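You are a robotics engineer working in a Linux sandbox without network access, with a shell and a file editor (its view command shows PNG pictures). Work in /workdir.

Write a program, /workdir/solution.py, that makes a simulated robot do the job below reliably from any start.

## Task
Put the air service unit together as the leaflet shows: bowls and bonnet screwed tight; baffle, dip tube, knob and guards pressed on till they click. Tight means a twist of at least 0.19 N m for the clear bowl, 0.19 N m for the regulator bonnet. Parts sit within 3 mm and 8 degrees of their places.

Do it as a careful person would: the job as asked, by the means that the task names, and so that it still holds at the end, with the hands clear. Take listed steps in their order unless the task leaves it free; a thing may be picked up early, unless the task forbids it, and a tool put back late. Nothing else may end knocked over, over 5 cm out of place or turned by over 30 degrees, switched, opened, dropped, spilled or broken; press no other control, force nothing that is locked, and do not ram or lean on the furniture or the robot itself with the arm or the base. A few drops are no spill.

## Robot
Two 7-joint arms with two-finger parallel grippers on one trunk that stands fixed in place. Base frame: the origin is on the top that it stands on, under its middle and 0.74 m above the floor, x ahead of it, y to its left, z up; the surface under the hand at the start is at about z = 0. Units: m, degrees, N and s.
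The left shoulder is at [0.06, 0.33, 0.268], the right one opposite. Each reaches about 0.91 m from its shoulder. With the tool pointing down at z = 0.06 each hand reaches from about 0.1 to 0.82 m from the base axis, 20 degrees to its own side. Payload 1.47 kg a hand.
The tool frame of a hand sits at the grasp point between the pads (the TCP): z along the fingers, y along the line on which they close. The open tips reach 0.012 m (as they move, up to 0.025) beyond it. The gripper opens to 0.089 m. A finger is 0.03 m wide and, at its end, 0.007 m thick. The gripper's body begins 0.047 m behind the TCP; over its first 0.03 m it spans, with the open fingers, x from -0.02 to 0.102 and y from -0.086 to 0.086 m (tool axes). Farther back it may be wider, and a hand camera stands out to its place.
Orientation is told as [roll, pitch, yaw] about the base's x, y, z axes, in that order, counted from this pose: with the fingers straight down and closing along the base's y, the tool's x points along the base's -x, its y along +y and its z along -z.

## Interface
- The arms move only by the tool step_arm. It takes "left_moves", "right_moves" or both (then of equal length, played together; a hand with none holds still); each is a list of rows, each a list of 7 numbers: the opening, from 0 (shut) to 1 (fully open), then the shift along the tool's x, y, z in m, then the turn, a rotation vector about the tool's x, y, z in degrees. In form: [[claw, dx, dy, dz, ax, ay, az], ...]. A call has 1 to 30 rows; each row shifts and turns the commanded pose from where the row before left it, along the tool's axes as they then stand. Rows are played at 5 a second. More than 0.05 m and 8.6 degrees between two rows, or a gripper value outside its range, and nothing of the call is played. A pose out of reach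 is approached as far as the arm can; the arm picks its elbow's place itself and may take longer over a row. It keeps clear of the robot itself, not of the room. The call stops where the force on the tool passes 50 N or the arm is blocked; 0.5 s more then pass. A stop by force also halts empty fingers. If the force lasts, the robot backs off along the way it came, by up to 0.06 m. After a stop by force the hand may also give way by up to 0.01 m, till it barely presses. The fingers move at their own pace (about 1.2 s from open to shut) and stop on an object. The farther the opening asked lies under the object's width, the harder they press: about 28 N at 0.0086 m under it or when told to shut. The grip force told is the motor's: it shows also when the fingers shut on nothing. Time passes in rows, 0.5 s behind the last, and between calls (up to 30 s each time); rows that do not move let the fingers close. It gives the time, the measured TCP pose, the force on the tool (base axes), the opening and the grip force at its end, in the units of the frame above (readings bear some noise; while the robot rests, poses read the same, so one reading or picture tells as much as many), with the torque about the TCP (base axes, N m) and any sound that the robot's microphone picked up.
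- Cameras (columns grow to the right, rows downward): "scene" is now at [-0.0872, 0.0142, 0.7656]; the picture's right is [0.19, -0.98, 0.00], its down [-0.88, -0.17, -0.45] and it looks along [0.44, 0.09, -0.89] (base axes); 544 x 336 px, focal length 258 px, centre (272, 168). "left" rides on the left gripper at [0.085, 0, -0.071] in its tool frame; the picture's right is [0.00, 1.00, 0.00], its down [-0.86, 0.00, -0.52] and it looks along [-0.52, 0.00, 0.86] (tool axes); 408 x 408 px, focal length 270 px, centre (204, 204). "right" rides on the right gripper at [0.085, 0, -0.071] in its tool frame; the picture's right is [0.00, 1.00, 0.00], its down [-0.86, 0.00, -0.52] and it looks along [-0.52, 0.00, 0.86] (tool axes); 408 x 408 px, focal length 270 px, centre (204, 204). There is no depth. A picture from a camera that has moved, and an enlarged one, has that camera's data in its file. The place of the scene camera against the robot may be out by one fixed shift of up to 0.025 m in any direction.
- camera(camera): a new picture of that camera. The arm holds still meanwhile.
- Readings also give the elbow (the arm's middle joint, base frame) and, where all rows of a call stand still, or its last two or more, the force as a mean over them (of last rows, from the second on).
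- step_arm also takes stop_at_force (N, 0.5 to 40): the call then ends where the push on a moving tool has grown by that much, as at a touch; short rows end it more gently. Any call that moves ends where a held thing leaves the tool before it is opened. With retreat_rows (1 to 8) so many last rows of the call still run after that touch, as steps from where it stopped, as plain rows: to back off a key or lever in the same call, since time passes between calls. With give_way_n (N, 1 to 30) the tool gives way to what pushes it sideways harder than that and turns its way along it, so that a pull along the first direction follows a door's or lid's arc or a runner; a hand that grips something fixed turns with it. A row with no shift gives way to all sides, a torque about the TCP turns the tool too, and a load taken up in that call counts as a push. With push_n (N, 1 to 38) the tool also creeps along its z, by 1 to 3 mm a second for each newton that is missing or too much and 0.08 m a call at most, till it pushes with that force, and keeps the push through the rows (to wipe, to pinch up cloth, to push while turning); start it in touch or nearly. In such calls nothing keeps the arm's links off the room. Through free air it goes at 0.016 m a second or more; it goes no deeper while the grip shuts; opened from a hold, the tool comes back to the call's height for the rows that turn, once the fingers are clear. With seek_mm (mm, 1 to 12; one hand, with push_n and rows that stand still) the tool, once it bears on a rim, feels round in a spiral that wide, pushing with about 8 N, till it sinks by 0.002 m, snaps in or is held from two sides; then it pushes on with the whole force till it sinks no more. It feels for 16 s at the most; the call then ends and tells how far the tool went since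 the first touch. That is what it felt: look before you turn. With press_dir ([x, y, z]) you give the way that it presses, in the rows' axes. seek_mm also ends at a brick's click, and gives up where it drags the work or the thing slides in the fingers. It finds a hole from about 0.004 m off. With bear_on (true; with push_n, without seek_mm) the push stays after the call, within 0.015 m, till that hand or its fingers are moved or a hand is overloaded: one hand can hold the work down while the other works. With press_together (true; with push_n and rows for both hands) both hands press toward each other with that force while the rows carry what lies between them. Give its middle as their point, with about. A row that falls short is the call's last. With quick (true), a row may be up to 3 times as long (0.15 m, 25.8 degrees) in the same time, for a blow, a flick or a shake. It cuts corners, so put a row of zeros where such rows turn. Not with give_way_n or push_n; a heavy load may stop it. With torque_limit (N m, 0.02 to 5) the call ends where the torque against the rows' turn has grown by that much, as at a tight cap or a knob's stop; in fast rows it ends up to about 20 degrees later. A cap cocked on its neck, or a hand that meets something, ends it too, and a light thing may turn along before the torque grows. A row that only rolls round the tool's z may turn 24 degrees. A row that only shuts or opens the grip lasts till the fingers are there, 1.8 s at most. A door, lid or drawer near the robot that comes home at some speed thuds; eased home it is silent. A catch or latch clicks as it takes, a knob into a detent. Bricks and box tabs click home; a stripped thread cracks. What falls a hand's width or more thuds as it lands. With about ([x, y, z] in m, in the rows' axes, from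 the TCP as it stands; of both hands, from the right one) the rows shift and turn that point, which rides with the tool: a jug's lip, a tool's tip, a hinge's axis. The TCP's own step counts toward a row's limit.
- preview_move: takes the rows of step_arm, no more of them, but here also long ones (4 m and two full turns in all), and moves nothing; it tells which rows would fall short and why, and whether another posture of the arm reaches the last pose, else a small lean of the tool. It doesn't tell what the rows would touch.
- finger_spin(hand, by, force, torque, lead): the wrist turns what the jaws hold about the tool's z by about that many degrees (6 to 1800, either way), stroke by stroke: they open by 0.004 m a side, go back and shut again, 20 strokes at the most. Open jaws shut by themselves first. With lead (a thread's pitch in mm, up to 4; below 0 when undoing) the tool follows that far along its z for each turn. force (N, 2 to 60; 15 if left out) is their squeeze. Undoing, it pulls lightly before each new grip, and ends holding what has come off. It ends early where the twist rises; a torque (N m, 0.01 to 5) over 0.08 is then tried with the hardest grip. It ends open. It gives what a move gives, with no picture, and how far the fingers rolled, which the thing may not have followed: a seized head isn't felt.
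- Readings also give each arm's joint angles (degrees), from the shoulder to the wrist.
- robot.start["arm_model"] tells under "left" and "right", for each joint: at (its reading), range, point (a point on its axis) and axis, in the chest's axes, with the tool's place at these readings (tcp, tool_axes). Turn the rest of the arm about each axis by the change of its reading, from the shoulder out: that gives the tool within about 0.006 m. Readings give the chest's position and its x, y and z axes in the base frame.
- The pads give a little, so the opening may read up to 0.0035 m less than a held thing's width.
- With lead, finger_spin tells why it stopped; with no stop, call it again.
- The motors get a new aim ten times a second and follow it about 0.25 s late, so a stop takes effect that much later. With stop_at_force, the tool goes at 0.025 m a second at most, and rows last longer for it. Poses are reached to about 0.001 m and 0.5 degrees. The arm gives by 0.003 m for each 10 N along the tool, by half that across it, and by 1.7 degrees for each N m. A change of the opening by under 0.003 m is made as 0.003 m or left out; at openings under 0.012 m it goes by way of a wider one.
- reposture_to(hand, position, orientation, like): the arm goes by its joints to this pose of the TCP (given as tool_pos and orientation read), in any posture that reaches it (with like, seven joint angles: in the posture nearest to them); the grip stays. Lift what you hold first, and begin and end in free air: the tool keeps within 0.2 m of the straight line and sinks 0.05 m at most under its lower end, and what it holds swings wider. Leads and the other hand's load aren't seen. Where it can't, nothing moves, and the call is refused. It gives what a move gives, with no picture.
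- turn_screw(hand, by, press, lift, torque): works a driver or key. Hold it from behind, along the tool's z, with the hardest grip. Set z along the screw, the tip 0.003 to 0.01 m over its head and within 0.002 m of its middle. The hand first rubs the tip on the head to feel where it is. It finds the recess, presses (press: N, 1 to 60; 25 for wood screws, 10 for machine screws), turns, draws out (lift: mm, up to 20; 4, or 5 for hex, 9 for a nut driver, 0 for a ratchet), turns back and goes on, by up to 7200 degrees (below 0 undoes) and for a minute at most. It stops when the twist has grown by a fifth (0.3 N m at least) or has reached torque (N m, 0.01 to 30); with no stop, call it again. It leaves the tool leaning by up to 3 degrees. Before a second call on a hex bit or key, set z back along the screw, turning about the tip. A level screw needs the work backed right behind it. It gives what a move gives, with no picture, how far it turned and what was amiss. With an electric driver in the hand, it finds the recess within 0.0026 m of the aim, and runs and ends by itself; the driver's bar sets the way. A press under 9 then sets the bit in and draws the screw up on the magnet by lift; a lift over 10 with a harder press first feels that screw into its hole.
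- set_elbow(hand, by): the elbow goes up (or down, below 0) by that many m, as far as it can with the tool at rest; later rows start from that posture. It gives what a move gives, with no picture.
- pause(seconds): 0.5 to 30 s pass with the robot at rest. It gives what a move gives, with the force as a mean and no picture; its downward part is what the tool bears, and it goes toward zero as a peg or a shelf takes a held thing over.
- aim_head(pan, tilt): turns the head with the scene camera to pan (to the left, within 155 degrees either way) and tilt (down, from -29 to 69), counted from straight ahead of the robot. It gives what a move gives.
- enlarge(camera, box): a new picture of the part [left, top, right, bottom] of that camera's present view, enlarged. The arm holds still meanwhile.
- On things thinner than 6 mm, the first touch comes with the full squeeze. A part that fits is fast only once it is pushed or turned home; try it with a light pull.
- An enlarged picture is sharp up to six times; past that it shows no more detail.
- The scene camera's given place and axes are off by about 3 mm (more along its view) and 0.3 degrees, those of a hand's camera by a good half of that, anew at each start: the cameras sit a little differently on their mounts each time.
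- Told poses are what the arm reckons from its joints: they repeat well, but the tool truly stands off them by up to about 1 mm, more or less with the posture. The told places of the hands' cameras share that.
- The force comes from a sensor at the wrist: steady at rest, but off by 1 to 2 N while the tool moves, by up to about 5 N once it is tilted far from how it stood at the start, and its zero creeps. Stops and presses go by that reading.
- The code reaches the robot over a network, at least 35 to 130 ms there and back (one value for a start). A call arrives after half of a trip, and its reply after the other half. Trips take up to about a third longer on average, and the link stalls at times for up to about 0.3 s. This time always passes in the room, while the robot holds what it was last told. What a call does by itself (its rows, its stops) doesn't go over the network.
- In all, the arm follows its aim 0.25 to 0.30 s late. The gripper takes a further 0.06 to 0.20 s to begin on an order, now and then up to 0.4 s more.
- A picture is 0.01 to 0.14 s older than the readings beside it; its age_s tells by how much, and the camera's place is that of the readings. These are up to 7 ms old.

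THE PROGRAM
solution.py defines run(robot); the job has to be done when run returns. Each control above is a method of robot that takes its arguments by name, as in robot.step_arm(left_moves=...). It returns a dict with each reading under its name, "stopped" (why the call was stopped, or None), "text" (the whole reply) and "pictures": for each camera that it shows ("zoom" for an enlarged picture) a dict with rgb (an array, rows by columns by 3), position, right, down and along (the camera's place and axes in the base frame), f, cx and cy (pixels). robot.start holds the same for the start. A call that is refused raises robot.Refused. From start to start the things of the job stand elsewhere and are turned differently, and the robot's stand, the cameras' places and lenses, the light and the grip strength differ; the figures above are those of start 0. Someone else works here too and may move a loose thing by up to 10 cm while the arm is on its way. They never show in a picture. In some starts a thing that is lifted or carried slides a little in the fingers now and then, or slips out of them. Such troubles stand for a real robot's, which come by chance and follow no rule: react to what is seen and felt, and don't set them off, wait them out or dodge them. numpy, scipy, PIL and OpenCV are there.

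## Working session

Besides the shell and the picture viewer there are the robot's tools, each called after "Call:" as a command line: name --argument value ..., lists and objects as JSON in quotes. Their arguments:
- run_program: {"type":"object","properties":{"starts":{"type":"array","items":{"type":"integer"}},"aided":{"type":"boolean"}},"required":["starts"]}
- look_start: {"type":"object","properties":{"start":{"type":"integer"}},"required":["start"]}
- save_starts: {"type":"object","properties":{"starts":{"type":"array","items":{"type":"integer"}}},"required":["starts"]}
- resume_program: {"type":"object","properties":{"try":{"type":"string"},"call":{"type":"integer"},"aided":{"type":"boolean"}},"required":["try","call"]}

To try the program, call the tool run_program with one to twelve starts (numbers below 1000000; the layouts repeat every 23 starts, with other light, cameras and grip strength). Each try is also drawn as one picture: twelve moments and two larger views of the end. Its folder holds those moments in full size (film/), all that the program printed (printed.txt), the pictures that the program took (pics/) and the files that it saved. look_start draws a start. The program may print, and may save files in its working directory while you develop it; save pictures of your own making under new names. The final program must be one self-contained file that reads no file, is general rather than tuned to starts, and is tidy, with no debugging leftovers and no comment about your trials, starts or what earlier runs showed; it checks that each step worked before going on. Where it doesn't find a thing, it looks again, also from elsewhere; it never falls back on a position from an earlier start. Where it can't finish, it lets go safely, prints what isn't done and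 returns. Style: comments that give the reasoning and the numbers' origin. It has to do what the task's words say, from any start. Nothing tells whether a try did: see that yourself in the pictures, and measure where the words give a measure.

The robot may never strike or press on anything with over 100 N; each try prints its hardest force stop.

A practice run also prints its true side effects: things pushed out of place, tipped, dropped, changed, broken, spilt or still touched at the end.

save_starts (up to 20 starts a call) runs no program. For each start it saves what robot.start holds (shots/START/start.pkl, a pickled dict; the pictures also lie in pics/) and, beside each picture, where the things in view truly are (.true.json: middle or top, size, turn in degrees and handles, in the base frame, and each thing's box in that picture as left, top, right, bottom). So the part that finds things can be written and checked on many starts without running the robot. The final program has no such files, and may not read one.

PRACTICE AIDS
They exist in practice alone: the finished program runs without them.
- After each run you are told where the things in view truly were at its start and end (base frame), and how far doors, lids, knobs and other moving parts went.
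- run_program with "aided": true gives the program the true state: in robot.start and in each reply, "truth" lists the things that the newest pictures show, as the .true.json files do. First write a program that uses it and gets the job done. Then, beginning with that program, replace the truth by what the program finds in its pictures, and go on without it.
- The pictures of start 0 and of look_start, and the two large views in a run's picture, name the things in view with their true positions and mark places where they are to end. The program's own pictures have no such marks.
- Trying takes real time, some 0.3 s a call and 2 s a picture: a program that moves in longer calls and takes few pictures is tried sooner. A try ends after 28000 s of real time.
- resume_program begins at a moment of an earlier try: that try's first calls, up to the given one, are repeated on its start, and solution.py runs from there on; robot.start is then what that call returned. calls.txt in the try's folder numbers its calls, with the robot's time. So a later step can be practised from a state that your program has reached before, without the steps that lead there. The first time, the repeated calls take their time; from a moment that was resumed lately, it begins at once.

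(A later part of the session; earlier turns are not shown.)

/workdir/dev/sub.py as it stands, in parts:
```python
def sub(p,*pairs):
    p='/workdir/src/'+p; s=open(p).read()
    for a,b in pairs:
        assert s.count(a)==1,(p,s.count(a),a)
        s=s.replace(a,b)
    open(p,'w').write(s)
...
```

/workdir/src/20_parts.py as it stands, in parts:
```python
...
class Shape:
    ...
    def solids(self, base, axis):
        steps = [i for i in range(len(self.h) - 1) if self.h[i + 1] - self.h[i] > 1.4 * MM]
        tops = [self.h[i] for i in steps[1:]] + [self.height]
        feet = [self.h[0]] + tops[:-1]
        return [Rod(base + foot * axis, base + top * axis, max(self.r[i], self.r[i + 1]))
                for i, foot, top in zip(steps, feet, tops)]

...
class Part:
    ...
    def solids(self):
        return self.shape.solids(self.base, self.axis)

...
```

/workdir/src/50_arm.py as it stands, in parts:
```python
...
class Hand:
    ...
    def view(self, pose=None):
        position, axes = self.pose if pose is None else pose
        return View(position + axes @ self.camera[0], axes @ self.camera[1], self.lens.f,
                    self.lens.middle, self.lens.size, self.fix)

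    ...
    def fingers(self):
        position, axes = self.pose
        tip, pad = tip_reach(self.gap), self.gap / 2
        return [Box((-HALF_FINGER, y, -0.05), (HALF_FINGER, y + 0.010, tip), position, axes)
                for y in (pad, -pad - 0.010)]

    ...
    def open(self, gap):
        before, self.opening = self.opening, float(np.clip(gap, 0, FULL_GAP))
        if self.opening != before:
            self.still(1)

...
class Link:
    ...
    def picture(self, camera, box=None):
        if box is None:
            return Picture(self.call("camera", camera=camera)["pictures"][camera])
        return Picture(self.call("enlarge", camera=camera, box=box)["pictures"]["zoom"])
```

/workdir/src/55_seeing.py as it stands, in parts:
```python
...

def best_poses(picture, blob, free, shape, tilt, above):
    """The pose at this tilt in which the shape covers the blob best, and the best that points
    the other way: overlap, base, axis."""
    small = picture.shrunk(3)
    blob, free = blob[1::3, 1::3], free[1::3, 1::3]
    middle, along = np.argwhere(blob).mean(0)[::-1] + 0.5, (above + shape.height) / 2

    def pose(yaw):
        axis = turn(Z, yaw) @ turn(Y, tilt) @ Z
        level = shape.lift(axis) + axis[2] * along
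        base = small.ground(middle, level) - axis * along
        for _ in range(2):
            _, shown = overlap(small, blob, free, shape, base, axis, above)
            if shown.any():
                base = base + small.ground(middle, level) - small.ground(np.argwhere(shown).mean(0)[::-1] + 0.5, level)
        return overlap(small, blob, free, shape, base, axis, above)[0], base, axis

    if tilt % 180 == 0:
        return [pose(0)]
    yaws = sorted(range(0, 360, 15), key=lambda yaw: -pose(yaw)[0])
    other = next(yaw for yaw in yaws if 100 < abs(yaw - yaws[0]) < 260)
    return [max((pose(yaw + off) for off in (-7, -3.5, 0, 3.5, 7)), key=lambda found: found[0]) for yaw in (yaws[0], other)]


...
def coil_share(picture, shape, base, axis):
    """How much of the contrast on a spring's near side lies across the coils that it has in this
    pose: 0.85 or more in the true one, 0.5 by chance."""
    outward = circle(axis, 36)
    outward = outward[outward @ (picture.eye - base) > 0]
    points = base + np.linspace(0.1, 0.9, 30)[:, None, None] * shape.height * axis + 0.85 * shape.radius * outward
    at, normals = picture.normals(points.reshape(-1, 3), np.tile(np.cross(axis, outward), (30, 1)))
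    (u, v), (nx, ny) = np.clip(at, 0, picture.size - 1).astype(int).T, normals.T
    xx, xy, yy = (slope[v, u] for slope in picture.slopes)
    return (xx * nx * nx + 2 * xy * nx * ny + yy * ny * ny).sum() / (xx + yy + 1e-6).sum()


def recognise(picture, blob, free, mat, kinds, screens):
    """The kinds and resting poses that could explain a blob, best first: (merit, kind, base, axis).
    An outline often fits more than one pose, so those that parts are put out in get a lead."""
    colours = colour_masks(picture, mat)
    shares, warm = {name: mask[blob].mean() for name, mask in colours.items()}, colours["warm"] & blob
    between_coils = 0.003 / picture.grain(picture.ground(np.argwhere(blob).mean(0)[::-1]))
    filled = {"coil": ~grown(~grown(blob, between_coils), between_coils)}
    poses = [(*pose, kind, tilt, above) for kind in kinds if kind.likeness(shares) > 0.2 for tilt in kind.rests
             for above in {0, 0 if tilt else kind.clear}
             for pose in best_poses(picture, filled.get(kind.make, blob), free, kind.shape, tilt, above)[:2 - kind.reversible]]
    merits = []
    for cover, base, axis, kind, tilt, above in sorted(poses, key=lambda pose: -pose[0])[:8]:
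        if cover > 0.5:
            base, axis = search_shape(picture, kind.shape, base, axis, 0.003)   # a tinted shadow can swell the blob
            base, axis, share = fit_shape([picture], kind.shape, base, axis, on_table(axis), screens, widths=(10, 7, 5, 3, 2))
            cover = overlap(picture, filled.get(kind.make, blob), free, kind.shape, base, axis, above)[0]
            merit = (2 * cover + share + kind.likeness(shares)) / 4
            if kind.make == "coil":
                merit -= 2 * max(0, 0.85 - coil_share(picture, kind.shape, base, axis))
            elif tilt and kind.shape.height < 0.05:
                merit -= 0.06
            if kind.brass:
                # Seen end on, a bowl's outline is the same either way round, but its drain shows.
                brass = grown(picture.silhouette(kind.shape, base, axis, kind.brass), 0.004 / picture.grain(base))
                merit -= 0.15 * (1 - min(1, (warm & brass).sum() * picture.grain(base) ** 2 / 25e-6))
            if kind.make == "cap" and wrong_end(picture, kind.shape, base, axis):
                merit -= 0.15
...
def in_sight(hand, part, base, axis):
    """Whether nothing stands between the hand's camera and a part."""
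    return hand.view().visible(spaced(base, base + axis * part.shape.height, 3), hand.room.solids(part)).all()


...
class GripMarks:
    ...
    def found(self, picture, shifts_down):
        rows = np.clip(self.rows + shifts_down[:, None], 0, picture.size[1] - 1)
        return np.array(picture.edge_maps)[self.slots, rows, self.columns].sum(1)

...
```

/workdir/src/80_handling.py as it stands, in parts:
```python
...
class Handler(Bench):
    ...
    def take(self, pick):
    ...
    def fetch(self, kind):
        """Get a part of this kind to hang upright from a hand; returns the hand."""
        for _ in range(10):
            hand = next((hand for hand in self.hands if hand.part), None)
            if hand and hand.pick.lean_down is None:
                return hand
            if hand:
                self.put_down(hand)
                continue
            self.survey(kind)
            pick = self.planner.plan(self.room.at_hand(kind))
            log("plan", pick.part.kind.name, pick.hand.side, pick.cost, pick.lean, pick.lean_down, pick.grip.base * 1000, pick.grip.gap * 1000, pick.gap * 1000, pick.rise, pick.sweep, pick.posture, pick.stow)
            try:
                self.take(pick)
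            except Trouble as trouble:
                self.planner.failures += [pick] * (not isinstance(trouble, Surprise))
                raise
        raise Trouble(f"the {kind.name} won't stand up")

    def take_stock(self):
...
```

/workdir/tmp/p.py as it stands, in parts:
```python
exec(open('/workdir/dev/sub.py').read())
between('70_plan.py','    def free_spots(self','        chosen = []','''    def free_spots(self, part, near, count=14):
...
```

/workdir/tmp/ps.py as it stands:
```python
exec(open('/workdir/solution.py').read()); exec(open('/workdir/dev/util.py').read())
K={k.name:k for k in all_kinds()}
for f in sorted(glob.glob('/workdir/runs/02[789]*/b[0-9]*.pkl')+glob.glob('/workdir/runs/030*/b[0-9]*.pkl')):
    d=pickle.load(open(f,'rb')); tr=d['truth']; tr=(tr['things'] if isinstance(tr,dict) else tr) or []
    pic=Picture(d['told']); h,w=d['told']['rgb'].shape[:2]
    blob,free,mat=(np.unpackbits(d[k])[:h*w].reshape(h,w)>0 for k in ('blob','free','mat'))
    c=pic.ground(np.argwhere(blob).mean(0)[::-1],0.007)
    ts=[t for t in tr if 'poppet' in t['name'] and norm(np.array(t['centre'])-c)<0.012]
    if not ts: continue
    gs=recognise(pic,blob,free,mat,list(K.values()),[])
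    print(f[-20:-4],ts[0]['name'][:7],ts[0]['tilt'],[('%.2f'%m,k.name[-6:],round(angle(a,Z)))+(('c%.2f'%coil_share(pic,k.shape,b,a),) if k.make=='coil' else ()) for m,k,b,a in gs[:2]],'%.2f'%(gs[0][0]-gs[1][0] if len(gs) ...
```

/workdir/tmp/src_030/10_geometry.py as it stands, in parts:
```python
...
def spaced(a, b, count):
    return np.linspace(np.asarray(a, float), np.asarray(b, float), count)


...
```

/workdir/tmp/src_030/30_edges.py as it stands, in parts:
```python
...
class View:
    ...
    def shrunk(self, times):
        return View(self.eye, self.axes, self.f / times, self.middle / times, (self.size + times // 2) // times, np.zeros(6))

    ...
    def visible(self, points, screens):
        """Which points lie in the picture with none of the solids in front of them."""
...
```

```bash
cd /workdir && cp -r src tmp/src_032 && python3 - <<'EOF'
exec(open('dev/sub.py').read())
sub('55_seeing.py',
('''def best_poses(picture, blob, free, shape, tilt, above):
    """The pose at this tilt in which the shape covers the blob best, and the best that points
    the other way: overlap, base, axis."""
    small = picture.shrunk(3)
''','''def best_poses(picture, blob, free, kind, tilt, above):
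    """The pose at this tilt in which the part covers the blob best, and the best that points the
    other way or, for a short spring, crosswise: overlap, base, axis."""
    small, shape = picture.shrunk(3), kind.shape
'''),
('''    other = next(yaw for yaw in yaws if 100 < abs(yaw - yaws[0]) < 260)
    return [max((pose(yaw + off) for off in (-7, -3.5, 0, 3.5, 7)), key=lambda found: found[0]) for yaw in (yaws[0], other)]
''','''    others = [yaw for yaw in yaws if 100 < abs(yaw - yaws[0]) < 260 and not kind.reversible
              or 50 < (yaw - yaws[0]) % 180 < 130 and kind.make == "coil"]
    return [max((pose(yaw + off) for off in (-7, -3.5, 0, 3.5, 7)), key=lambda found: found[0]) for yaw in yaws[:1] + others[:1]]
'''),
('free, kind.shape, tilt, above)[:2 - kind.reversible]]','free, kind, tilt, above)]'),
('''    pose: 0.85 or more in the true one, 0.5 by chance."""''','''    pose: 0.5 by chance; in the true pose at least 0.92 if it stands, and 0.85 if it lies."""'''),
('merit -= 2 * max(0, 0.85 - coil_share(picture, kind.shape, base, axis))','merit -= 2 * max(0, (0.85 if tilt else 0.92) - coil_share(picture, kind.shape, base, axis))'),
('''    return hand.view().visible(spaced(base, base + axis * part.shape.height, 3), hand.room.solids(part)).all()''',
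'''    return hand.view().visible(spaced(base, base + axis * part.shape.height, 3), hand.fingers() + hand.room.solids(part)).all()'''),
)
sub('80_handling.py',
('''            try:
                self.take(pick)
            except Trouble as trouble:
                self.planner.failures += [pick] * (not isinstance(trouble, Surprise))
                raise
''','''            # A pick counts as failed till the part is in the hand; if the part is then found
            # elsewhere, swept or moved, the mark on its old place does no harm.
            self.planner.failures.append(pick)
            self.take(pick)
            if pick.hand.part:
                self.planner.failures.pop()
'''))
EOF
./build.sh dev/log.py && (timeout 550 python3 tmp/ps.py > tmp/ps.out &  sed -e "s#glob.glob('/workdir/runs/02\[789\]\*/b\[0-9\]\*.pkl')+glob.glob('/workdir/runs/030\*/b\[0-9\]\*.pkl')#glob.glob('/workdir/runs/03[12]*/b[0-3][0-9][0-9].pkl')#" tmp/ps.py > tmp/psb.py; timeout 550 python3 tmp/psb.py > tmp/psb.out; wait); cat tmp/ps.out tmp/psb.out | grep "poppet " | awk '{print}' | cut -c1-150 | awk '{m=$NF; if (m<0.12 || $0 !~ /poppet  0 \[\(.0\.(8|9)/) print}'; wc -l tmp/ps.out tmp/psb.out
```

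```text
2323 solution.py
/027_start0/b064 poppet  0 [('0.89', 'spring', 0, 'c0.93'), ('0.78', 'poppet', 0)] 0.11
027_start10/b074 poppet  0 [('0.88', 'spring', 0, 'c0.94'), ('0.76', 'poppet', 0)] 0.11
027_start12/b074 poppet  0 [('0.59', 'poppet', 180), ('0.57', 'baffle', 118)] 0.03
027_start14/b082 poppet  0 [('0.87', 'spring', 0, 'c0.94'), ('0.78', 'poppet', 0)] 0.09
/027_start5/b253 poppet  0 [('0.79', 'spring', 0, 'c0.96'), ('0.73', 'poppet', 0)] 0.07
/027_start8/b075 poppet  0 [('0.88', 'spring', 0, 'c0.94'), ('0.80', 'poppet', 0)] 0.08
/029_start0/b064 poppet  0 [('0.90', 'spring', 0, 'c0.93'), ('0.79', 'poppet', 0)] 0.11
/029_start0/b263 poppet  0 [('0.78', 'spring', 0, 'c0.94'), ('0.69', 'poppet', 0)] 0.09
029_start11/b076 poppet  0 [('0.88', 'spring', 0, 'c0.95'), ('0.76', 'poppet', 0)] 0.11
029_start14/b083 poppet  0 [('0.86', 'spring', 0, 'c0.93'), ('0.77', 'poppet', 0)] 0.09
029_start18/b065 poppet  0 [('0.90', 'spring', 0, 'c0.92'), ('0.79', 'poppet', 0)] 0.11
/029_start5/b317 poppet  0 [('0.79', 'spring', 0, 'c0.97'), ('0.71', 'poppet', 0)] 0.07
/029_start9/b065 poppet  0 [('0.86', 'spring', 0, 'c0.94'), ('0.76', 'poppet', 0)] 0.11
030_start19/b236 poppet  0 [('0.82', 'spring', 0, 'c0.96'), ('0.72', 'poppet', 0)] 0.10
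/030_start2/b072 poppet  0 [('0.88', 'spring', 0, 'c0.94'), ('0.77', 'poppet', 0)] 0.11
/030_start2/b267 poppet  90 [('0.84', 'spring', 90, 'c0.87'), ('0.62', 'poppet', 0)] 0.22
/030_start2/b272 poppet  90 [('0.86', 'spring', 90, 'c0.91'), ('0.60', 'poppet', 0)] 0.26
/030_start2/b284 poppet  90 [('0.86', 'spring', 90, 'c0.88'), ('0.63', 'poppet', 0)] 0.24
/030_start2/b289 poppet  90 [('0.88', 'spring', 90, 'c0.91'), ('0.65', 'poppet', 0)] 0.24
/030_start2/b309 poppet  180 [('0.87', 'spring', 0, 'c0.95'), ('0.70', 'poppet', 180)] 0.16
/030_start4/b065 poppet  0 [('0.89', 'spring', 0, 'c0.92'), ('0.79', 'poppet', 0)] 0.10
/030_start6/b270 poppet  90 [('0.81', 'spring', 90, 'c0.89'), ('0.58', 'poppet', 0)] 0.22
/030_start6/b274 poppet  90 [('0.82', 'spring', 90, 'c0.87'), ('0.58', 'poppet', 0)] 0.24
/030_start6/b285 poppet  90 [('0.81', 'spring', 90, 'c0.90'), ('0.60', 'poppet', 0)] 0.21
/030_start6/b289 poppet  90 [('0.82', 'spring', 90, 'c0.91'), ('0.56', 'poppet', 0)] 0.26
/030_start6/b297 poppet  90 [('0.81', 'spring', 90, 'c0.89'), ('0.61', 'poppet', 0)] 0.19
/030_start6/b301 poppet  90 [('0.77', 'spring', 90, 'c0.84'), ('0.51', 'poppet', 0)] 0.26
/030_start8/b075 poppet  0 [('0.88', 'spring', 0, 'c0.94'), ('0.79', 'poppet', 0)] 0.09
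/031_start2/b072 poppet  0 [('0.88', 'spring', 0, 'c0.95'), ('0.80', 'poppet', 0)] 0.08
/031_start4/b065 poppet  0 [('0.87', 'spring', 0, 'c0.93'), ('0.78', 'poppet', 0)] 0.09
/032_start2/b073 poppet  0 [('0.88', 'spring', 0, 'c0.95'), ('0.77', 'poppet', 0)] 0.10
/032_start2/b121 poppet  90 [('0.70', 'spring', 90, 'c0.90'), ('0.66', 'spring', 0, 'c0.87')] 0.04
/032_start2/b125 poppet  90 [('0.71', 'spring', 90, 'c0.83'), ('0.56', 'poppet', 0)] 0.15
032_start28/b096 poppet  0 [('0.59', 'button', 90), ('0.58', 'button', 180)] 0.02
032_start28/b104 poppet  0 [('0.57', 'button', 180), ('0.55', 'button', 90)] 0.03
032_start33/b075 poppet  0 [('0.88', 'spring', 0, 'c0.93'), ('0.78', 'poppet', 0)] 0.10
032_start33/b269 poppet  0 [('0.88', 'spring', 0, 'c0.94'), ('0.79', 'poppet', 0)] 0.09
032_start34/b310 poppet  0 [('0.91', 'spring', 0, 'c0.98'), ('0.83', 'spring', 90, 'c0.81')] 0.08
032_start39/b073 poppet  0 [('0.85', 'spring', 0, 'c0.97'), ('0.74', 'poppet', 0)] 0.11
/032_start6/b113 poppet  90 [('0.80', 'spring', 90, 'c0.87'), ('0.56', 'poppet', 0)] 0.24
/032_start6/b118 poppet  90 [('0.77', 'spring', 90, 'c0.91'), ('0.54', 'poppet', 0)] 0.23
/032_start6/b217 poppet  90 [('0.76', 'spring', 90, 'c0.90'), ('0.60', 'poppet', 0)] 0.17
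/032_start6/b222 poppet  90 [('0.83', 'spring', 90, 'c0.87'), ('0.66', 'spring', 0, 'c0.86')] 0.17
  147 tmp/ps.out
  112 tmp/psb.out
  259 total
```

```bash
cd /workdir && for s in 28 32 33 37 40; do echo "=== $s"; grep -n -B6 "held up\|stopped on its way\|met something\|no clear way" runs/032_start$s/log.txt | cut -c1-420; done
```

```text
=== 28
134-#359 lowered poppet [0.0365, -0.3036, -0.3986] [0.4, 0.2, 0.6] [0.01, 0.07, 0.01]
135-#363 sits poppet [0.39, -0.17, 1.34] 0.8824 TRUE [-0.5327, 0.3964] z[71.0, 89.0] tilt 0
136-#363 plan diaphragm right 4.1651 -30 -30 [19.25, 0.0, 33.69] 14.0000 28.0000 [0.0, 0.0, 0.09] None [148.83, -50.5, -35.0, 167.85, -20.22, 89.12, 18.11] [-3.2, -32.0, -0.4, 117.7, -0.1, 94.5, -3.7]
137-#369 second look [0.0237, -0.2319, 0.0095] 0.0221 0.0000 0.9881 diaphragm [0.0245, -0.2318, 0.0] [0.0, 0.0, 1.0]
138-#370 measure diaphragm [0.7911, -0.0302, 0.0] 0.0000 0.9813 [24.5, -231.96, -0.0]
139-#371    ~ step_arm 441.6000 [0.024, -0.2315, 0.1083] F [-0.7, -0.9, 0.2] gap 0.0288  ["right hand out of reach, approached as far as the arm can: row 6 (row 6: the arm would meet the robot's body; short by 0.005 m and 0.0 degrees)"]
140:#372 !! diaphragm: the hand was held up on its way to the diaphragm
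--
223-#545 second look [0.0632, 0.2116, 0.022] 0.0542 0.1915 0.9685 bowl [0.084, 0.2565, 0.022] [-0.4251, -0.9052, 0.0]
224-#546 measure bowl [-0.8495, 0.1787, 0.0] 0.6327 0.9408 [83.93, 256.31, 22.0]
225-#548 measure bowl [0.1111, 0.0759, 0.0] 0.0308 0.9464 [84.04, 256.38, 22.0]
226-#550 gripped bowl 43.9000 44.0000 21.4 [0.231, -0.4828, -0.4995] [0.4, -0.7, 0.1]
227-#553 in hand bowl 232 0.9601 0.6730 0.0000 43.9000 TRUE [-0.1, 0.4, 0.6] tilt 90/90
228-#554    ~ reposture_to 762.0000 [0.1082, 0.1869, 0.1346] F [0.2, -0.7, -0.4] gap 0.0439 stopped (left hand): the arm was blocked (forearm on something outside); the commanded pose is now the measured one ['the left forearm leant on something, up to 152 N', 'hardest press of base, trunk or arm so far: 135 N', 'stops so far: 1']
229:#554 !! bowl: the left arm was stopped on its way
230-#555    ~ step_arm 763.5000 [0.1083, 0.1872, 0.1344] F [0.1, -0.5, -0.6] gap 0.0439  ['hardest press of base, trunk or arm so far: 135 N', 'stops so far: 1']
231-#556    ~ reposture_to 766.5000 [0.1103, 0.1632, 0.1461] F [0.1, -0.6, -0.5] gap 0.0439 stopped (left hand): the arm was blocked (forearm on something outside); the commanded pose is now the measured one ['the left forearm leant on something, up to 54 N', 'hardest press of base, trunk or arm so far: 135 N', 'stops so far: 2']
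232:#556 !! bowl: the left arm was stopped on its way
=== 32
52-#148 !! baffle: things are not where they seemed to be
53-#153 identify [0.1611, 0.3008, 0.01] 0.0188 0.0000 0.9594 baffle [0.1563, 0.2997, 0.0] [0.0, 0.0, 1.0]
54-#153 plan baffle right 3.7797 45 45 [-20.35, 0.0, 30.37] 18.0000 32.0000 [0.0, 0.0, 0.09] None [70.92, 29.27, 0.0, 103.87, 64.41, 44.83, -111.45] [-3.2, -32.2, -0.4, 118.0, -0.1, 94.1, -3.6]
55-#158 second look [0.1563, 0.2997, 0.0085] 0.0181 0.0000 0.9715 baffle [0.1578, 0.299, 0.0] [0.0, 0.0, 1.0]
56-#159 measure baffle [1.45, -0.63, 0.0] 0.0000 0.9415 [157.77, 299.08, 0.0]
57-#160    ~ step_arm 179.3000 [0.1612, 0.2941, 0.1053] F [-0.1, 0.2, -0.1] gap 0.0316  ["right hand out of reach, approached as far as the arm can: row 6 (row 6: the arm would meet the robot's body; short by 0.005 m and 0.0 degrees)"]
58:#161 !! baffle: the hand was held up on its way to the baffle
--
341-#770 !! guard: the guard slipped out of the fingers
342-#775 identify [0.1544, 0.2734, 0.01] 0.0601 0.1937 0.9638 guard [0.1419, 0.2487, 0.0256] [0.6993, 0.7148, 0.0]
343-#775 plan guard left 2.1863 -45 45 [-28.35, 0.0, 48.04] 51.2000 65.2000 [0.0, 0.0, 0.09] None [-18.2, -28.27, 0.0, 164.89, 19.06, 85.27, 18.49] [-4.1, -32.0, -0.8, 117.8, -0.3, 94.3, -4.8]
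344-#779 second look [0.1643, 0.2716, 0.0256] 0.0410 0.1097 0.9797 guard [0.1425, 0.2483, 0.0256] [0.695, 0.719, 0.0]
345-#780 measure guard [0.2938, -0.509, 0.0] 0.3751 0.9972 [142.21, 248.19, 25.6]
346-#781    ~ step_arm 1362.0000 [0.1794, 0.287, 0.101] F [-1.3, 0.5, 0.1] gap 0.0647  ["left hand out of reach, approached as far as the arm can: row 7 (row 7: the arm would meet the robot's body; short by 0.003 m and 0.0 degrees)"]
347:#782 !! guard: the hand was held up on its way to the guard
348-#786 identify [0.1548, 0.2719, 0.01] 0.0533 0.0000 0.9667 guard [0.1424, 0.2483, 0.0256] [0.6968, 0.7173, 0.0]
349-#786 plan guard left 2.8743 45 -45 [34.9, 0.0, 45.04] 51.2000 65.2000 [0.0, 0.0, 0.09] None [14.17, -31.92, -35.0, 165.73, 6.7, 79.78, -148.01] [-4.1, -32.0, -0.8, 117.8, -0.3, 94.3, -4.8]
350-#790 second look [0.1647, 0.2713, 0.0256] 0.0410 0.0000 0.9791 guard [0.1424, 0.2484, 0.0256] [0.6917, 0.7222, 0.0]
351-#791 measure guard [-0.0059, 0.0227, 0.0] 0.3950 1.0000 [142.37, 248.36, 25.6]
352-#792    ~ step_arm 1376.5000 [0.1818, 0.2889, 0.0989] F [-1.3, 0.5, 0.0] gap 0.0647  ["left hand out of reach, approached as far as the arm can: row 7 (row 7: the arm would meet the robot's body; short by 0.005 m and 0.0 degrees)"]
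353:#793 !! guard: the hand was held up on its way to the guard
354-#797 identify [0.1547, 0.2719, 0.01] 0.0532 0.0000 0.9509 guard [0.1423, 0.2484, 0.0256] [0.6975, 0.7166, 0.0]
355-#797 plan guard left 3.1829 -45 45 [-28.35, 0.0, 48.04] 51.2000 65.2000 [0.0, 0.0, 0.09] None [-18.23, -28.26, 0.0, 164.89, 19.14, 85.23, 18.56] [-4.1, -32.0, -0.8, 117.8, -0.3, 94.3, -4.8]
356-#802 measure guard [0.219, -0.1113, 0.0] 0.2632 0.9858 [142.54, 248.33, 25.6]
357-#803    ~ step_arm 1391.3000 [0.1798, 0.287, 0.1007] F [-1.0, 0.6, 0.0] gap 0.0647  ["left hand out of reach, approached as far as the arm can: row 8 (row 8: the arm would meet the robot's body; short by 0.005 m and 0.0 degrees)"]
358:#804 !! guard: the hand was held up on its way to the guard
=== 33
86-#229 press 14 [0.5074, -0.9936, -0.1138] [-2.3, 3.9, 14.2] [-0.1, 0.2, 150.1] 0.0000
87-#232 sits dip tube [-0.4797, 0.7035, -0.0918] 0.9792 TRUE [0.6074, 0.5064] z[66.0, 126.0] tilt 0
88-#232 plan poppet spring left 5.5930 45 45 [-12.35, 0.0, 30.93] 14.6000 22.6000 [0.0, 0.0, 0.09] None [68.79, 34.0, 0.0, 96.34, 56.12, 57.33, -116.51] [2.6, -32.1, 0.1, 117.7, 0.1, 94.4, 2.7]
89-#239 second look [0.1402, -0.2942, 0.0075] 0.0105 0.0000 0.9675 poppet spring [0.1377, -0.2931, 0.0] [0.0, 0.0, 1.0]
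90-#240 measure poppet spring [-2.52, 1.18, 0.0] 0.0000 0.9459 [137.71, -293.02, 0.0]
91-#241    ~ step_arm 296.5000 [0.1504, -0.2877, 0.1052] F [0.8, -0.3, -0.5] gap 0.0220  ["left hand out of reach, approached as far as the arm can: row 5 (row 5: the arm would meet the robot's body; short by 0.005 m and 0.0 degrees)"]
92:#242 !! poppet spring: the hand was held up on its way to the poppet spring
=== 37
177-#431    ~ finger_spin 623.2000 [0.2985, -0.1099, 0.1333] F [0.3, 0.3, 0.2] gap 0.0517  ['fingers rolled: 1010.0', 'strokes: 7']
178-#431 spun 1010.0000 [298.5, -109.9, 133.3] [0.1, -0.4, 24.1]
179-#432    ~ finger_spin 648.9000 [0.2982, -0.11, 0.1329] F [0.0, 0.2, 0.3] gap 0.0517 the twist at the wrist rose to the torque asked for ['fingers rolled: 124.0', 'strokes: 3', 'stopped: the twist at the wrist rose to the torque asked for']
180-#432 spun 124.0000 [298.2, -110.0, 132.9] [-0.1, 0.0, 136.0]
181-#435 sits bonnet [-0.27, 0.46, -2.41] 0.8997 TRUE [-0.0487, 0.0998] z[72.0, 148.0] tilt 0
182-#435 plan knob left 1.4236 -15 -15 [3.56, 0.0, 29.55] 38.0000 52.0000 [0.0, 0.0, 0.09] None [100.93, 14.11, 0.0, 120.96, -20.29, 38.15, -108.81] [-26.2, -26.7, 0.8, 114.1, 0.4, 92.4, -25.6]
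183:#437 !! knob: the left arm finds no clear way
--
245-#568 measure bowl [2.64, -1.72, 0.0] 0.1103 0.8482 [145.75, -54.93, 22.0]
246-#570 measure bowl [-0.195, -0.5767, 0.0] 0.1323 0.9504 [145.55, -55.51, 22.0]
247-#572 gripped bowl 43.3000 44.0000 27.0 [0.148, -0.4412, 0.3005] [-0.2, 0.9, 0.8]
248-#575 in hand bowl 305 0.9212 0.6677 0.0000 43.3000 TRUE [0.9, -0.2, -0.4] tilt 90/90
249-#578 in hand bowl 305 0.7689 0.8075 1.7346 43.3000 TRUE [-11.5, -0.2, 16.7] tilt 0/0
250-#579    ~ step_arm 979.9000 [0.1806, 0.0897, 0.0694] F [-0.3, 0.0, 1.0] gap 0.0433 row 15 (right hand): FORCE []
251:#580 !! bowl: the bowl met something before the mat
=== 40
98-#250 in hand poppet spring 3206 0.9290 0.8010 0.0000 14.5000 TRUE [-1.2, 0.2, -0.4] tilt 0/0
99-#253 in hand poppet spring 3206 0.8763 0.7650 -0.1094 14.5000 TRUE [-1.1, -0.5, -0.1] tilt 0/0
100-#255    ~ step_arm 305.4000 [0.3477, 0.0412, 0.1071] F [-0.2, -0.3, 1.0] gap 0.0145 row 13 (right hand): FORCE []
101-#255 lowered poppet spring [0.1647, 0.3731, -1.0088] [-0.2, -0.3, 1.0] [0.05, 0.0, 0.01]
102-#259 sits poppet spring [-0.4405, -0.198, -0.3818] 0.6182 TRUE [0.171, -0.3182] z[56.0, 71.0] tilt 0
103-#259 plan poppet left 0.7324 0 None [0.0, 0.0, 36.37] 6.0000 20.0000 [0.0, 0.0, 0.09] None [74.06, 46.16, 0.0, 66.39, 0.0, 67.45, 14.04] [0.7, -32.3, -0.2, 118.0, 0.0, 94.2, 0.5]
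104:#261 !! poppet: the left arm finds no clear way
```

```bash
cd /workdir; grep -l "leant\|blocked" runs/*/log.txt; grep -H "leant\|blocked" runs/*/log.txt | cut -c1-330; ls runs/032_start28; sed -n 215,245p runs/032_start28/log.txt | cut -c1-330; sed -n 545,562p runs/032_start28/calls.txt | cut -c1-400
```

```text
runs/032_start28/log.txt
runs/032_start28/log.txt:#554    ~ reposture_to 762.0000 [0.1082, 0.1869, 0.1346] F [0.2, -0.7, -0.4] gap 0.0439 stopped (left hand): the arm was blocked (forearm on something outside); the commanded pose is now the measured one ['the left forearm leant on something, up to 152 N', 'hardest press of base, trunk or arm so far: 135
runs/032_start28/log.txt:#556    ~ reposture_to 766.5000 [0.1103, 0.1632, 0.1461] F [0.1, -0.6, -0.5] gap 0.0439 stopped (left hand): the arm was blocked (forearm on something outside); the commanded pose is now the measured one ['the left forearm leant on something, up to 54 N', 'hardest press of base, trunk or arm so far: 135 
b061.pkl
b062.pkl
b063.pkl
b065.pkl
b067.pkl
b071.pkl
b073.pkl
b076.pkl
b082.pkl
b084.pkl
b086.pkl
b093.pkl
b094.pkl
b095.pkl
b096.pkl
b101.pkl
b102.pkl
b104.pkl
b105.pkl
b110.pkl
b112.pkl
b121.pkl
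b132.pkl
b138.pkl
b161.pkl
b179.pkl
b201.pkl
b231.pkl
b252.pkl
b272.pkl
b302.pkl
b324.pkl
b346.pkl
b369.pkl
b381.pkl
b386.pkl
b404.pkl
b425.pkl
b446.pkl
b467.pkl
b486.pkl
b513.pkl
b545.pkl
b569.pkl
b601.pkl
b626.pkl
b635.pkl
b648.pkl
b653.pkl
b675.pkl
b705.pkl
b724.pkl
b760.pkl
b780.pkl
calls.txt
film
film.png
k144.jpg
k146.jpg
k148.jpg
k167.jpg
k169.jpg
k172.jpg
k185.jpg
k187.jpg
k189.jpg
k207.jpg
k209.jpg
k211.jpg
k237.jpg
k239.jpg
k242.jpg
k258.jpg
k260.jpg
k265.jpg
k278.jpg
k280.jpg
k283.jpg
k308.jpg
k310.jpg
k313.jpg
k330.jpg
k332.jpg
k335.jpg
k352.jpg
k354.jpg
k357.jpg
k392.jpg
k394.jpg
k397.jpg
k410.jpg
k412.jpg
k415.jpg
k431.jpg
k433.jpg
k435.jpg
k452.jpg
k454.jpg
k456.jpg
k473.jpg
k475.jpg
k479.jpg
k492.jpg
k494.jpg
k496.jpg
k519.jpg
k521.jpg
k524.jpg
k551.jpg
k553.jpg
k561.jpg
k575.jpg
k577.jpg
k579.jpg
k607.jpg
k609.jpg
k613.jpg
k659.jpg
k661.jpg
k665.jpg
k681.jpg
k683.jpg
k685.jpg
k711.jpg
k713.jpg
k716.jpg
k730.jpg
k732.jpg
k735.jpg
k766.jpg
k768.jpg
k772.jpg
k786.jpg
k788.jpg
k791.jpg
log.txt
pics
printed.txt
s155.pkl
s196.pkl
s218.pkl
s225.pkl
s290.pkl
s297.pkl
s341.pkl
s363.pkl
s421.pkl
s441.pkl
s462.pkl
s503.pkl
s509.pkl
s531.pkl
s540.pkl
s586.pkl
s594.pkl
s692.pkl
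s699.pkl
s742.pkl
s754.pkl
s798.pkl
s808.pkl
solution.py
state059.pkl
state148.pkl
state155.pkl
state189.pkl
state196.pkl
state211.pkl
state225.pkl
state283.pkl
state297.pkl
state335.pkl
state341.pkl
state357.pkl
state363.pkl
state372.pkl
state415.pkl
state421.pkl
state435.pkl
state441.pkl
state456.pkl
state462.pkl
state496.pkl
state509.pkl
state524.pkl
state540.pkl
state555.pkl
state557.pkl
state579.pkl
state594.pkl
state685.pkl
state699.pkl
state735.pkl
state754.pkl
state791.pkl
#534    ~ step_arm 730.6000 [0.2977, -0.0101, 0.1818] F [-0.8, -0.7, 1.3] gap 0.0000 row 5 (right hand): FORCE []
#534 touch [-0.2016, 0.053, 0.6812] 0.0000
#535 press 14 [-0.1016, 0.453, 0.3812] [-2.6, -2.5, 14.5] [0.0, 0.0, -104.7] 0.0000
#536 press 18 [-0.2016, 0.353, 0.2812] [-1.7, -2.6, 17.5] [0.1, 0.2, -104.8] 0.0000
#537    ~ step_arm 737.2000 [0.2974, -0.01, 0.1806] F [-2.8, -2.5, 22.2] gap 0.0000  ['heard: snap']
#537 press 22 [-0.5016, 0.153, -0.5188] [-2.8, -2.5, 22.2] [0.1, 0.0, -105.1] 0.0000
#540 sits knob [0.21, 0.47, 1.42] 0.9935 TRUE [0.0984, 0.153] z[134.0, 156.0] tilt 0
#540 plan bowl left 2.2065 -30 60 [-38.43, 0.0, 36.39] 44.0000 58.0000 [0.0, 0.0, 0.09] None [102.26, -39.36, 0.0, 167.86, -6.81, 80.87, -10.7] [-4.8, -32.1, -0.3, 117.8, -0.2, 94.1, -5.1]
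#545 second look [0.0632, 0.2116, 0.022] 0.0542 0.1915 0.9685 bowl [0.084, 0.2565, 0.022] [-0.4251, -0.9052, 0.0]
#546 measure bowl [-0.8495, 0.1787, 0.0] 0.6327 0.9408 [83.93, 256.31, 22.0]
#548 measure bowl [0.1111, 0.0759, 0.0] 0.0308 0.9464 [84.04, 256.38, 22.0]
#550 gripped bowl 43.9000 44.0000 21.4 [0.231, -0.4828, -0.4995] [0.4, -0.7, 0.1]
#553 in hand bowl 232 0.9601 0.6730 0.0000 43.9000 TRUE [-0.1, 0.4, 0.6] tilt 90/90
#554    ~ reposture_to 762.0000 [0.1082, 0.1869, 0.1346] F [0.2, -0.7, -0.4] gap 0.0439 stopped (left hand): the arm was blocked (forearm on something outside); the commanded pose is now the measured one ['the left forearm leant on something, up to 152 N', 'hardest press of base, trunk or arm so far: 135 N', 'stops so far: 1']
#554 !! bowl: the left arm was stopped on its way
#555    ~ step_arm 763.5000 [0.1083, 0.1872, 0.1344] F [0.1, -0.5, -0.6] gap 0.0439  ['hardest press of base, trunk or arm so far: 135 N', 'stops so far: 1']
#556    ~ reposture_to 766.5000 [0.1103, 0.1632, 0.1461] F [0.1, -0.6, -0.5] gap 0.0439 stopped (left hand): the arm was blocked (forearm on something outside); the commanded pose is now the measured one ['the left forearm leant on something, up to 54 N', 'hardest press of base, trunk or arm so far: 135 N', 'stops so far: 2']
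#556 !! bowl: the left arm was stopped on its way
#557    ~ step_arm 768.1000 [0.1103, 0.1635, 0.146] F [0.2, -0.5, -0.6] gap 0.0439  ['hardest press of base, trunk or arm so far: 135 N', 'stops so far: 2']
#558    ~ reposture_to 770.8000 [0.2426, 0.0376, 0.3108] F [0.1, -0.6, -0.3] gap 0.0439  ['hardest press of base, trunk or arm so far: 135 N', 'stops so far: 2']
#559    ~ reposture_to 773.5000 [0.5083, 0.2615, 0.1422] F [0.4, -0.5, -0.4] gap 0.0439  ['hardest press of base, trunk or arm so far: 135 N', 'stops so far: 2']
#561 in hand bowl 232 1.0685 0.7449 0.0000 43.9000 TRUE [1.3, 0.3, 0.0] tilt 0/0
#562    ~ step_arm 777.4000 [0.5078, 0.261, 0.0674] F [0.1, -0.5, -0.6] gap 0.0439  ['hardest press of base, trunk or arm so far: 135 N', 'stops so far: 2']
#563    ~ step_arm 780.1000 [0.5083, 0.2613, 0.0509] F [0.3, -0.5, 0.4] gap 0.0439 row 11 (left hand): FORCE ['hardest press of base, trunk or arm so far: 135 N', 'stops so far: 2']
#563 put down bowl [0.38, -0.33, -1.08] [0.3, -0.5, 0.4] TRUE [1.5, 0.3, -0.3] tilt 0/0
#564    ~ step_arm 781.4000 [0.5083, 0.2613, 0.0508] F [0.3, -0.6, -0.1] gap 0.0580  ['hardest press of base, trunk or arm so far: 135 N', 'stops so far: 2']
#565    ~ step_arm 783.4000 [0.5078, 0.2606, 0.1423] F [0.5, -0.5, -0.4] gap 0.0580  ['hardest press of base, trunk or arm so far: 135 N', 'stops so far: 2']
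#565 plan bowl left 0.0973 0 None [0.0, 0.0, 76.14] 44.0000 58.0000 [0.0, 0.0, 0.09] None [10.21, 1.45, 0.0, 126.0, 0.01, 52.55, -94.79] [-4.8, -32.1, -0.3, 117.8, -0.2, 94.1, -5.1]
#566    ~ reposture_to 784.7000 [0.5084, 0.2618, 0.2129] F [0.3, -0.3, -0.4] gap 0.0580  ['hardest press of base, trunk or arm so far: 135 N', 'stops so far: 2']
#567    ~ reposture_to 786.6000 [0.5079, 0.2494, 0.1661] F [0.2, -0.5, -0.4] gap 0.0580  ['hardest press of base, trunk or arm so far: 135 N', 'stops so far: 2']
#569 second look [0.5081, 0.2496, 0.0495] 0.0542 0.0000 0.8268 bowl [0.5091, 0.2501, 0.0] [0.0, 0.0, 1.0]
545 749.6 s enlarge
546 750.0 s enlarge
547 753.1 s step_arm
548 753.2 s enlarge
549 755.4 s step_arm
550 756.8 s step_arm
551 756.9 s enlarge
552 758.7 s step_arm
553 758.8 s enlarge
554 762.0 s reposture_to
555 763.5 s step_arm
556 766.5 s reposture_to
557 768.1 s step_arm
558 770.8 s reposture_to
559 773.5 s reposture_to
560 773.6 s camera
561 773.7 s enlarge
562 777.4 s step_arm
```

```bash
cd /workdir && cat runs/032_start28/printed.txt | tail -30 | cut -c1-400; ls runs/032_start28/film runs/032_start28/pics | head -40 | tr '\n' ' '; ls runs/032_start28/pics | grep -E "^5[3-6]" | tr '\n' ' '; cat dev/util.py
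```

```text
#372 diaphragm: the hand was held up on its way to the diaphragm
#554 bowl: the left arm was stopped on its way
#556 bowl: the left arm was stopped on its way
#808 The unit is put together.
runs/032_start28/film: 00_0s.png 01_41s.png 02_88s.png 03_137s.png 04_197s.png 05_277s.png 06_426s.png 07_590s.png 08_777s.png 09_935s.png 10_1194s.png 11_1351s.png  runs/032_start28/pics: 000_left.json 000_left.png 000_right.json 000_right.png 000_scene.json 000_scene.png 001_zoom.json 001_zoom.png 006_zoom.json 006_zoom.png 007_zoom.json 007_zoom.png 008_zoom.json 008_zoom.png 009_zoom.json 009_zoom.png 012_zoom.json 012_zoom.png 013_zoom.json 013_zoom.png 017_zoom.json 017_zoom.png 018_zoom.json 018_zoom.png 019_zoom.json 531_right.json 531_right.png 532_zoom.json 532_zoom.png 534_zoom.json 534_zoom.png 536_zoom.json 536_zoom.png 539_zoom.json 539_zoom.png 541_zoom.json 541_zoom.png 543_zoom.json 543_zoom.png 550_zoom.json 550_zoom.png 558_zoom.json 558_zoom.png 561_right.json 561_right.png 562_zoom.json 562_zoom.png 563_zoom.json 563_zoom.png 565_zoom.json 565_zoom.png 568_zoom.json 568_zoom.png import pickle,json,glob,os,sys,time
from PIL import Image
def load(path):
    if os.path.exists(path+'.pkl'): return pickle.load(open(path+'.pkl','rb'))
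    return dict(json.load(open(path+'.json')),rgb=np.array(Image.open(path+'.png').convert('RGB')))
def dots(pic,pts,col=(255,0,0),im=None):
    im=pic.rgb.copy() if im is None else im
    for u,v in pic.pixels(pts):
        if 0<=u<im.shape[1] and 0<=v<im.shape[0]: im[int(v),int(u)]=col
    return im
def grid(tiles,cols,path='/workdir/pics/a.png',scale=1):
    h=max(t.shape[0] for t in tiles);w=max(t.shape[1] for t in tiles)
    W=np.zeros((h*((len(tiles)+cols-1)//cols),w*cols,3),np.uint8)
    for k,t in enumerate(tiles): W[k//cols*h:k//cols*h+t.shape[0],k%cols*w:k%cols*w+t.shape[1]]=t
    if scale!=1: W=cv2.resize(W,None,fx=scale,fy=scale,interpolation=cv2.INTER_AREA)
    Image.fromarray(W).save(path)
def label(im,t):
    im=np.ascontiguousarray(im); cv2.putText(im,t,(3,14),0,0.5,(255,0,255)); return im
TRUE={'swirl ring':'swirl ring','filter element':'filter element','filter baffle':'baffle','dip tube':'dip tube','poppet spring':'poppet spring','brass poppet':'poppet','regulator diaphragm':'diaphragm','main spring':'main spring','spring button':'spring button','regulator bonnet':'bonnet','regulator knob':'knob','clear bowl':'bowl','bowl guard':'guard'}
def offline(s,e=None):
    class R: start=dict(s['start'])
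    b=Bench(R); b.room=Room(s['origin'],s['axes'])
    for h in b.hands: h.room=b.room
    return b
def restore(b,e):
    for h,q in zip(b.hands,e['postures']): b.link.reply[h.side+'_joint angles']=q
    h=b.hands[e['side']=='right']
    _,_,tcp,tool=h.chain.forward(h.posture)
    b.link.reply[h.side+'_tool_pos']=tcp[0]; b.link.reply[h.side+'_orientation']=Rotation.from_matrix(tool[0]@TOOL_DOWN).as_euler('xyz',degrees=True)
    return h
def all_kinds(): return [v for v in globals().values() if isinstance(v,Kind)]
def layout(n):
    st=pickle.load(open('/workdir/shots/%d/start.pkl'%n,'rb')); things={}
    for f in glob.glob('/workdir/shots/%d/pics/*.true.json'%n):
        for t in json.load(open(f))['things']: things[t['name'],tuple(t['centre'])]=t
    class R: start=dict(st)
    b=Bench(R); _,o,ax=guess_unit(Picture(st['pictures']['scene']))
    pic=Picture(st['pictures']['scene']); room=Room(o,ax); room.origin,room.axes,_=fit_unit(room,pic,0.02); *room.leaflet,_=fit_leaflet(room,pic)
    room.origin=np.array([0.348 if room.origin[0]>0.323 else 0.298, round((room.origin[1]+0.01)/0.05)*0.05-0.01,0]); room.axes=np.eye(3); b.room=room
    K={k.name:k for k in all_kinds()}
    for t in things.values():
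        if t['name'] not in TRUE: continue
        p=Part(K[TRUE[t['name']]]); tilt=min(p.kind.rests,key=lambda r:abs(r-t['tilt']))
        p.axis=turn(Z,t['yaw'])@turn(Y,tilt)@Z; p.base=flat(np.array(t['centre'])-p.axis*p.shape.height/2)+p.shape.lift(p.axis)*Z
        b.room.parts.append(p)
    for h in b.hands: h.room=b.room
    for h in b.hands:
        side=-h.chain.mirror; y=np.clip(b.room.origin[1]+side*0.36,-0.5,0.5)
        spots=[(x,y-side*i,0.40) for i in (0,0.05,0.1) for x in (0.36,0.44)]
        o=h.options(np.array(spots),[leaning(0,0)]*6,least=-1); o.sort(key=lambda q:q[0]+0.15*q[1])
        h.parked=o[0][2]; b.link.reply[h.side+'_joint angles']=h.parked
    for h in b.hands: set_stows(h)
    return b
def set_stows(h):
    _,_,tcp,tool=h.chain.forward(h.parked)
    aside=h.options([tcp[0]+[0.12,0,0.06]],[tool[0]],swings=(-150,-100,-50,50,100,150))
    h.stows=[h.parked]+[q for _,_,q in aside]
```

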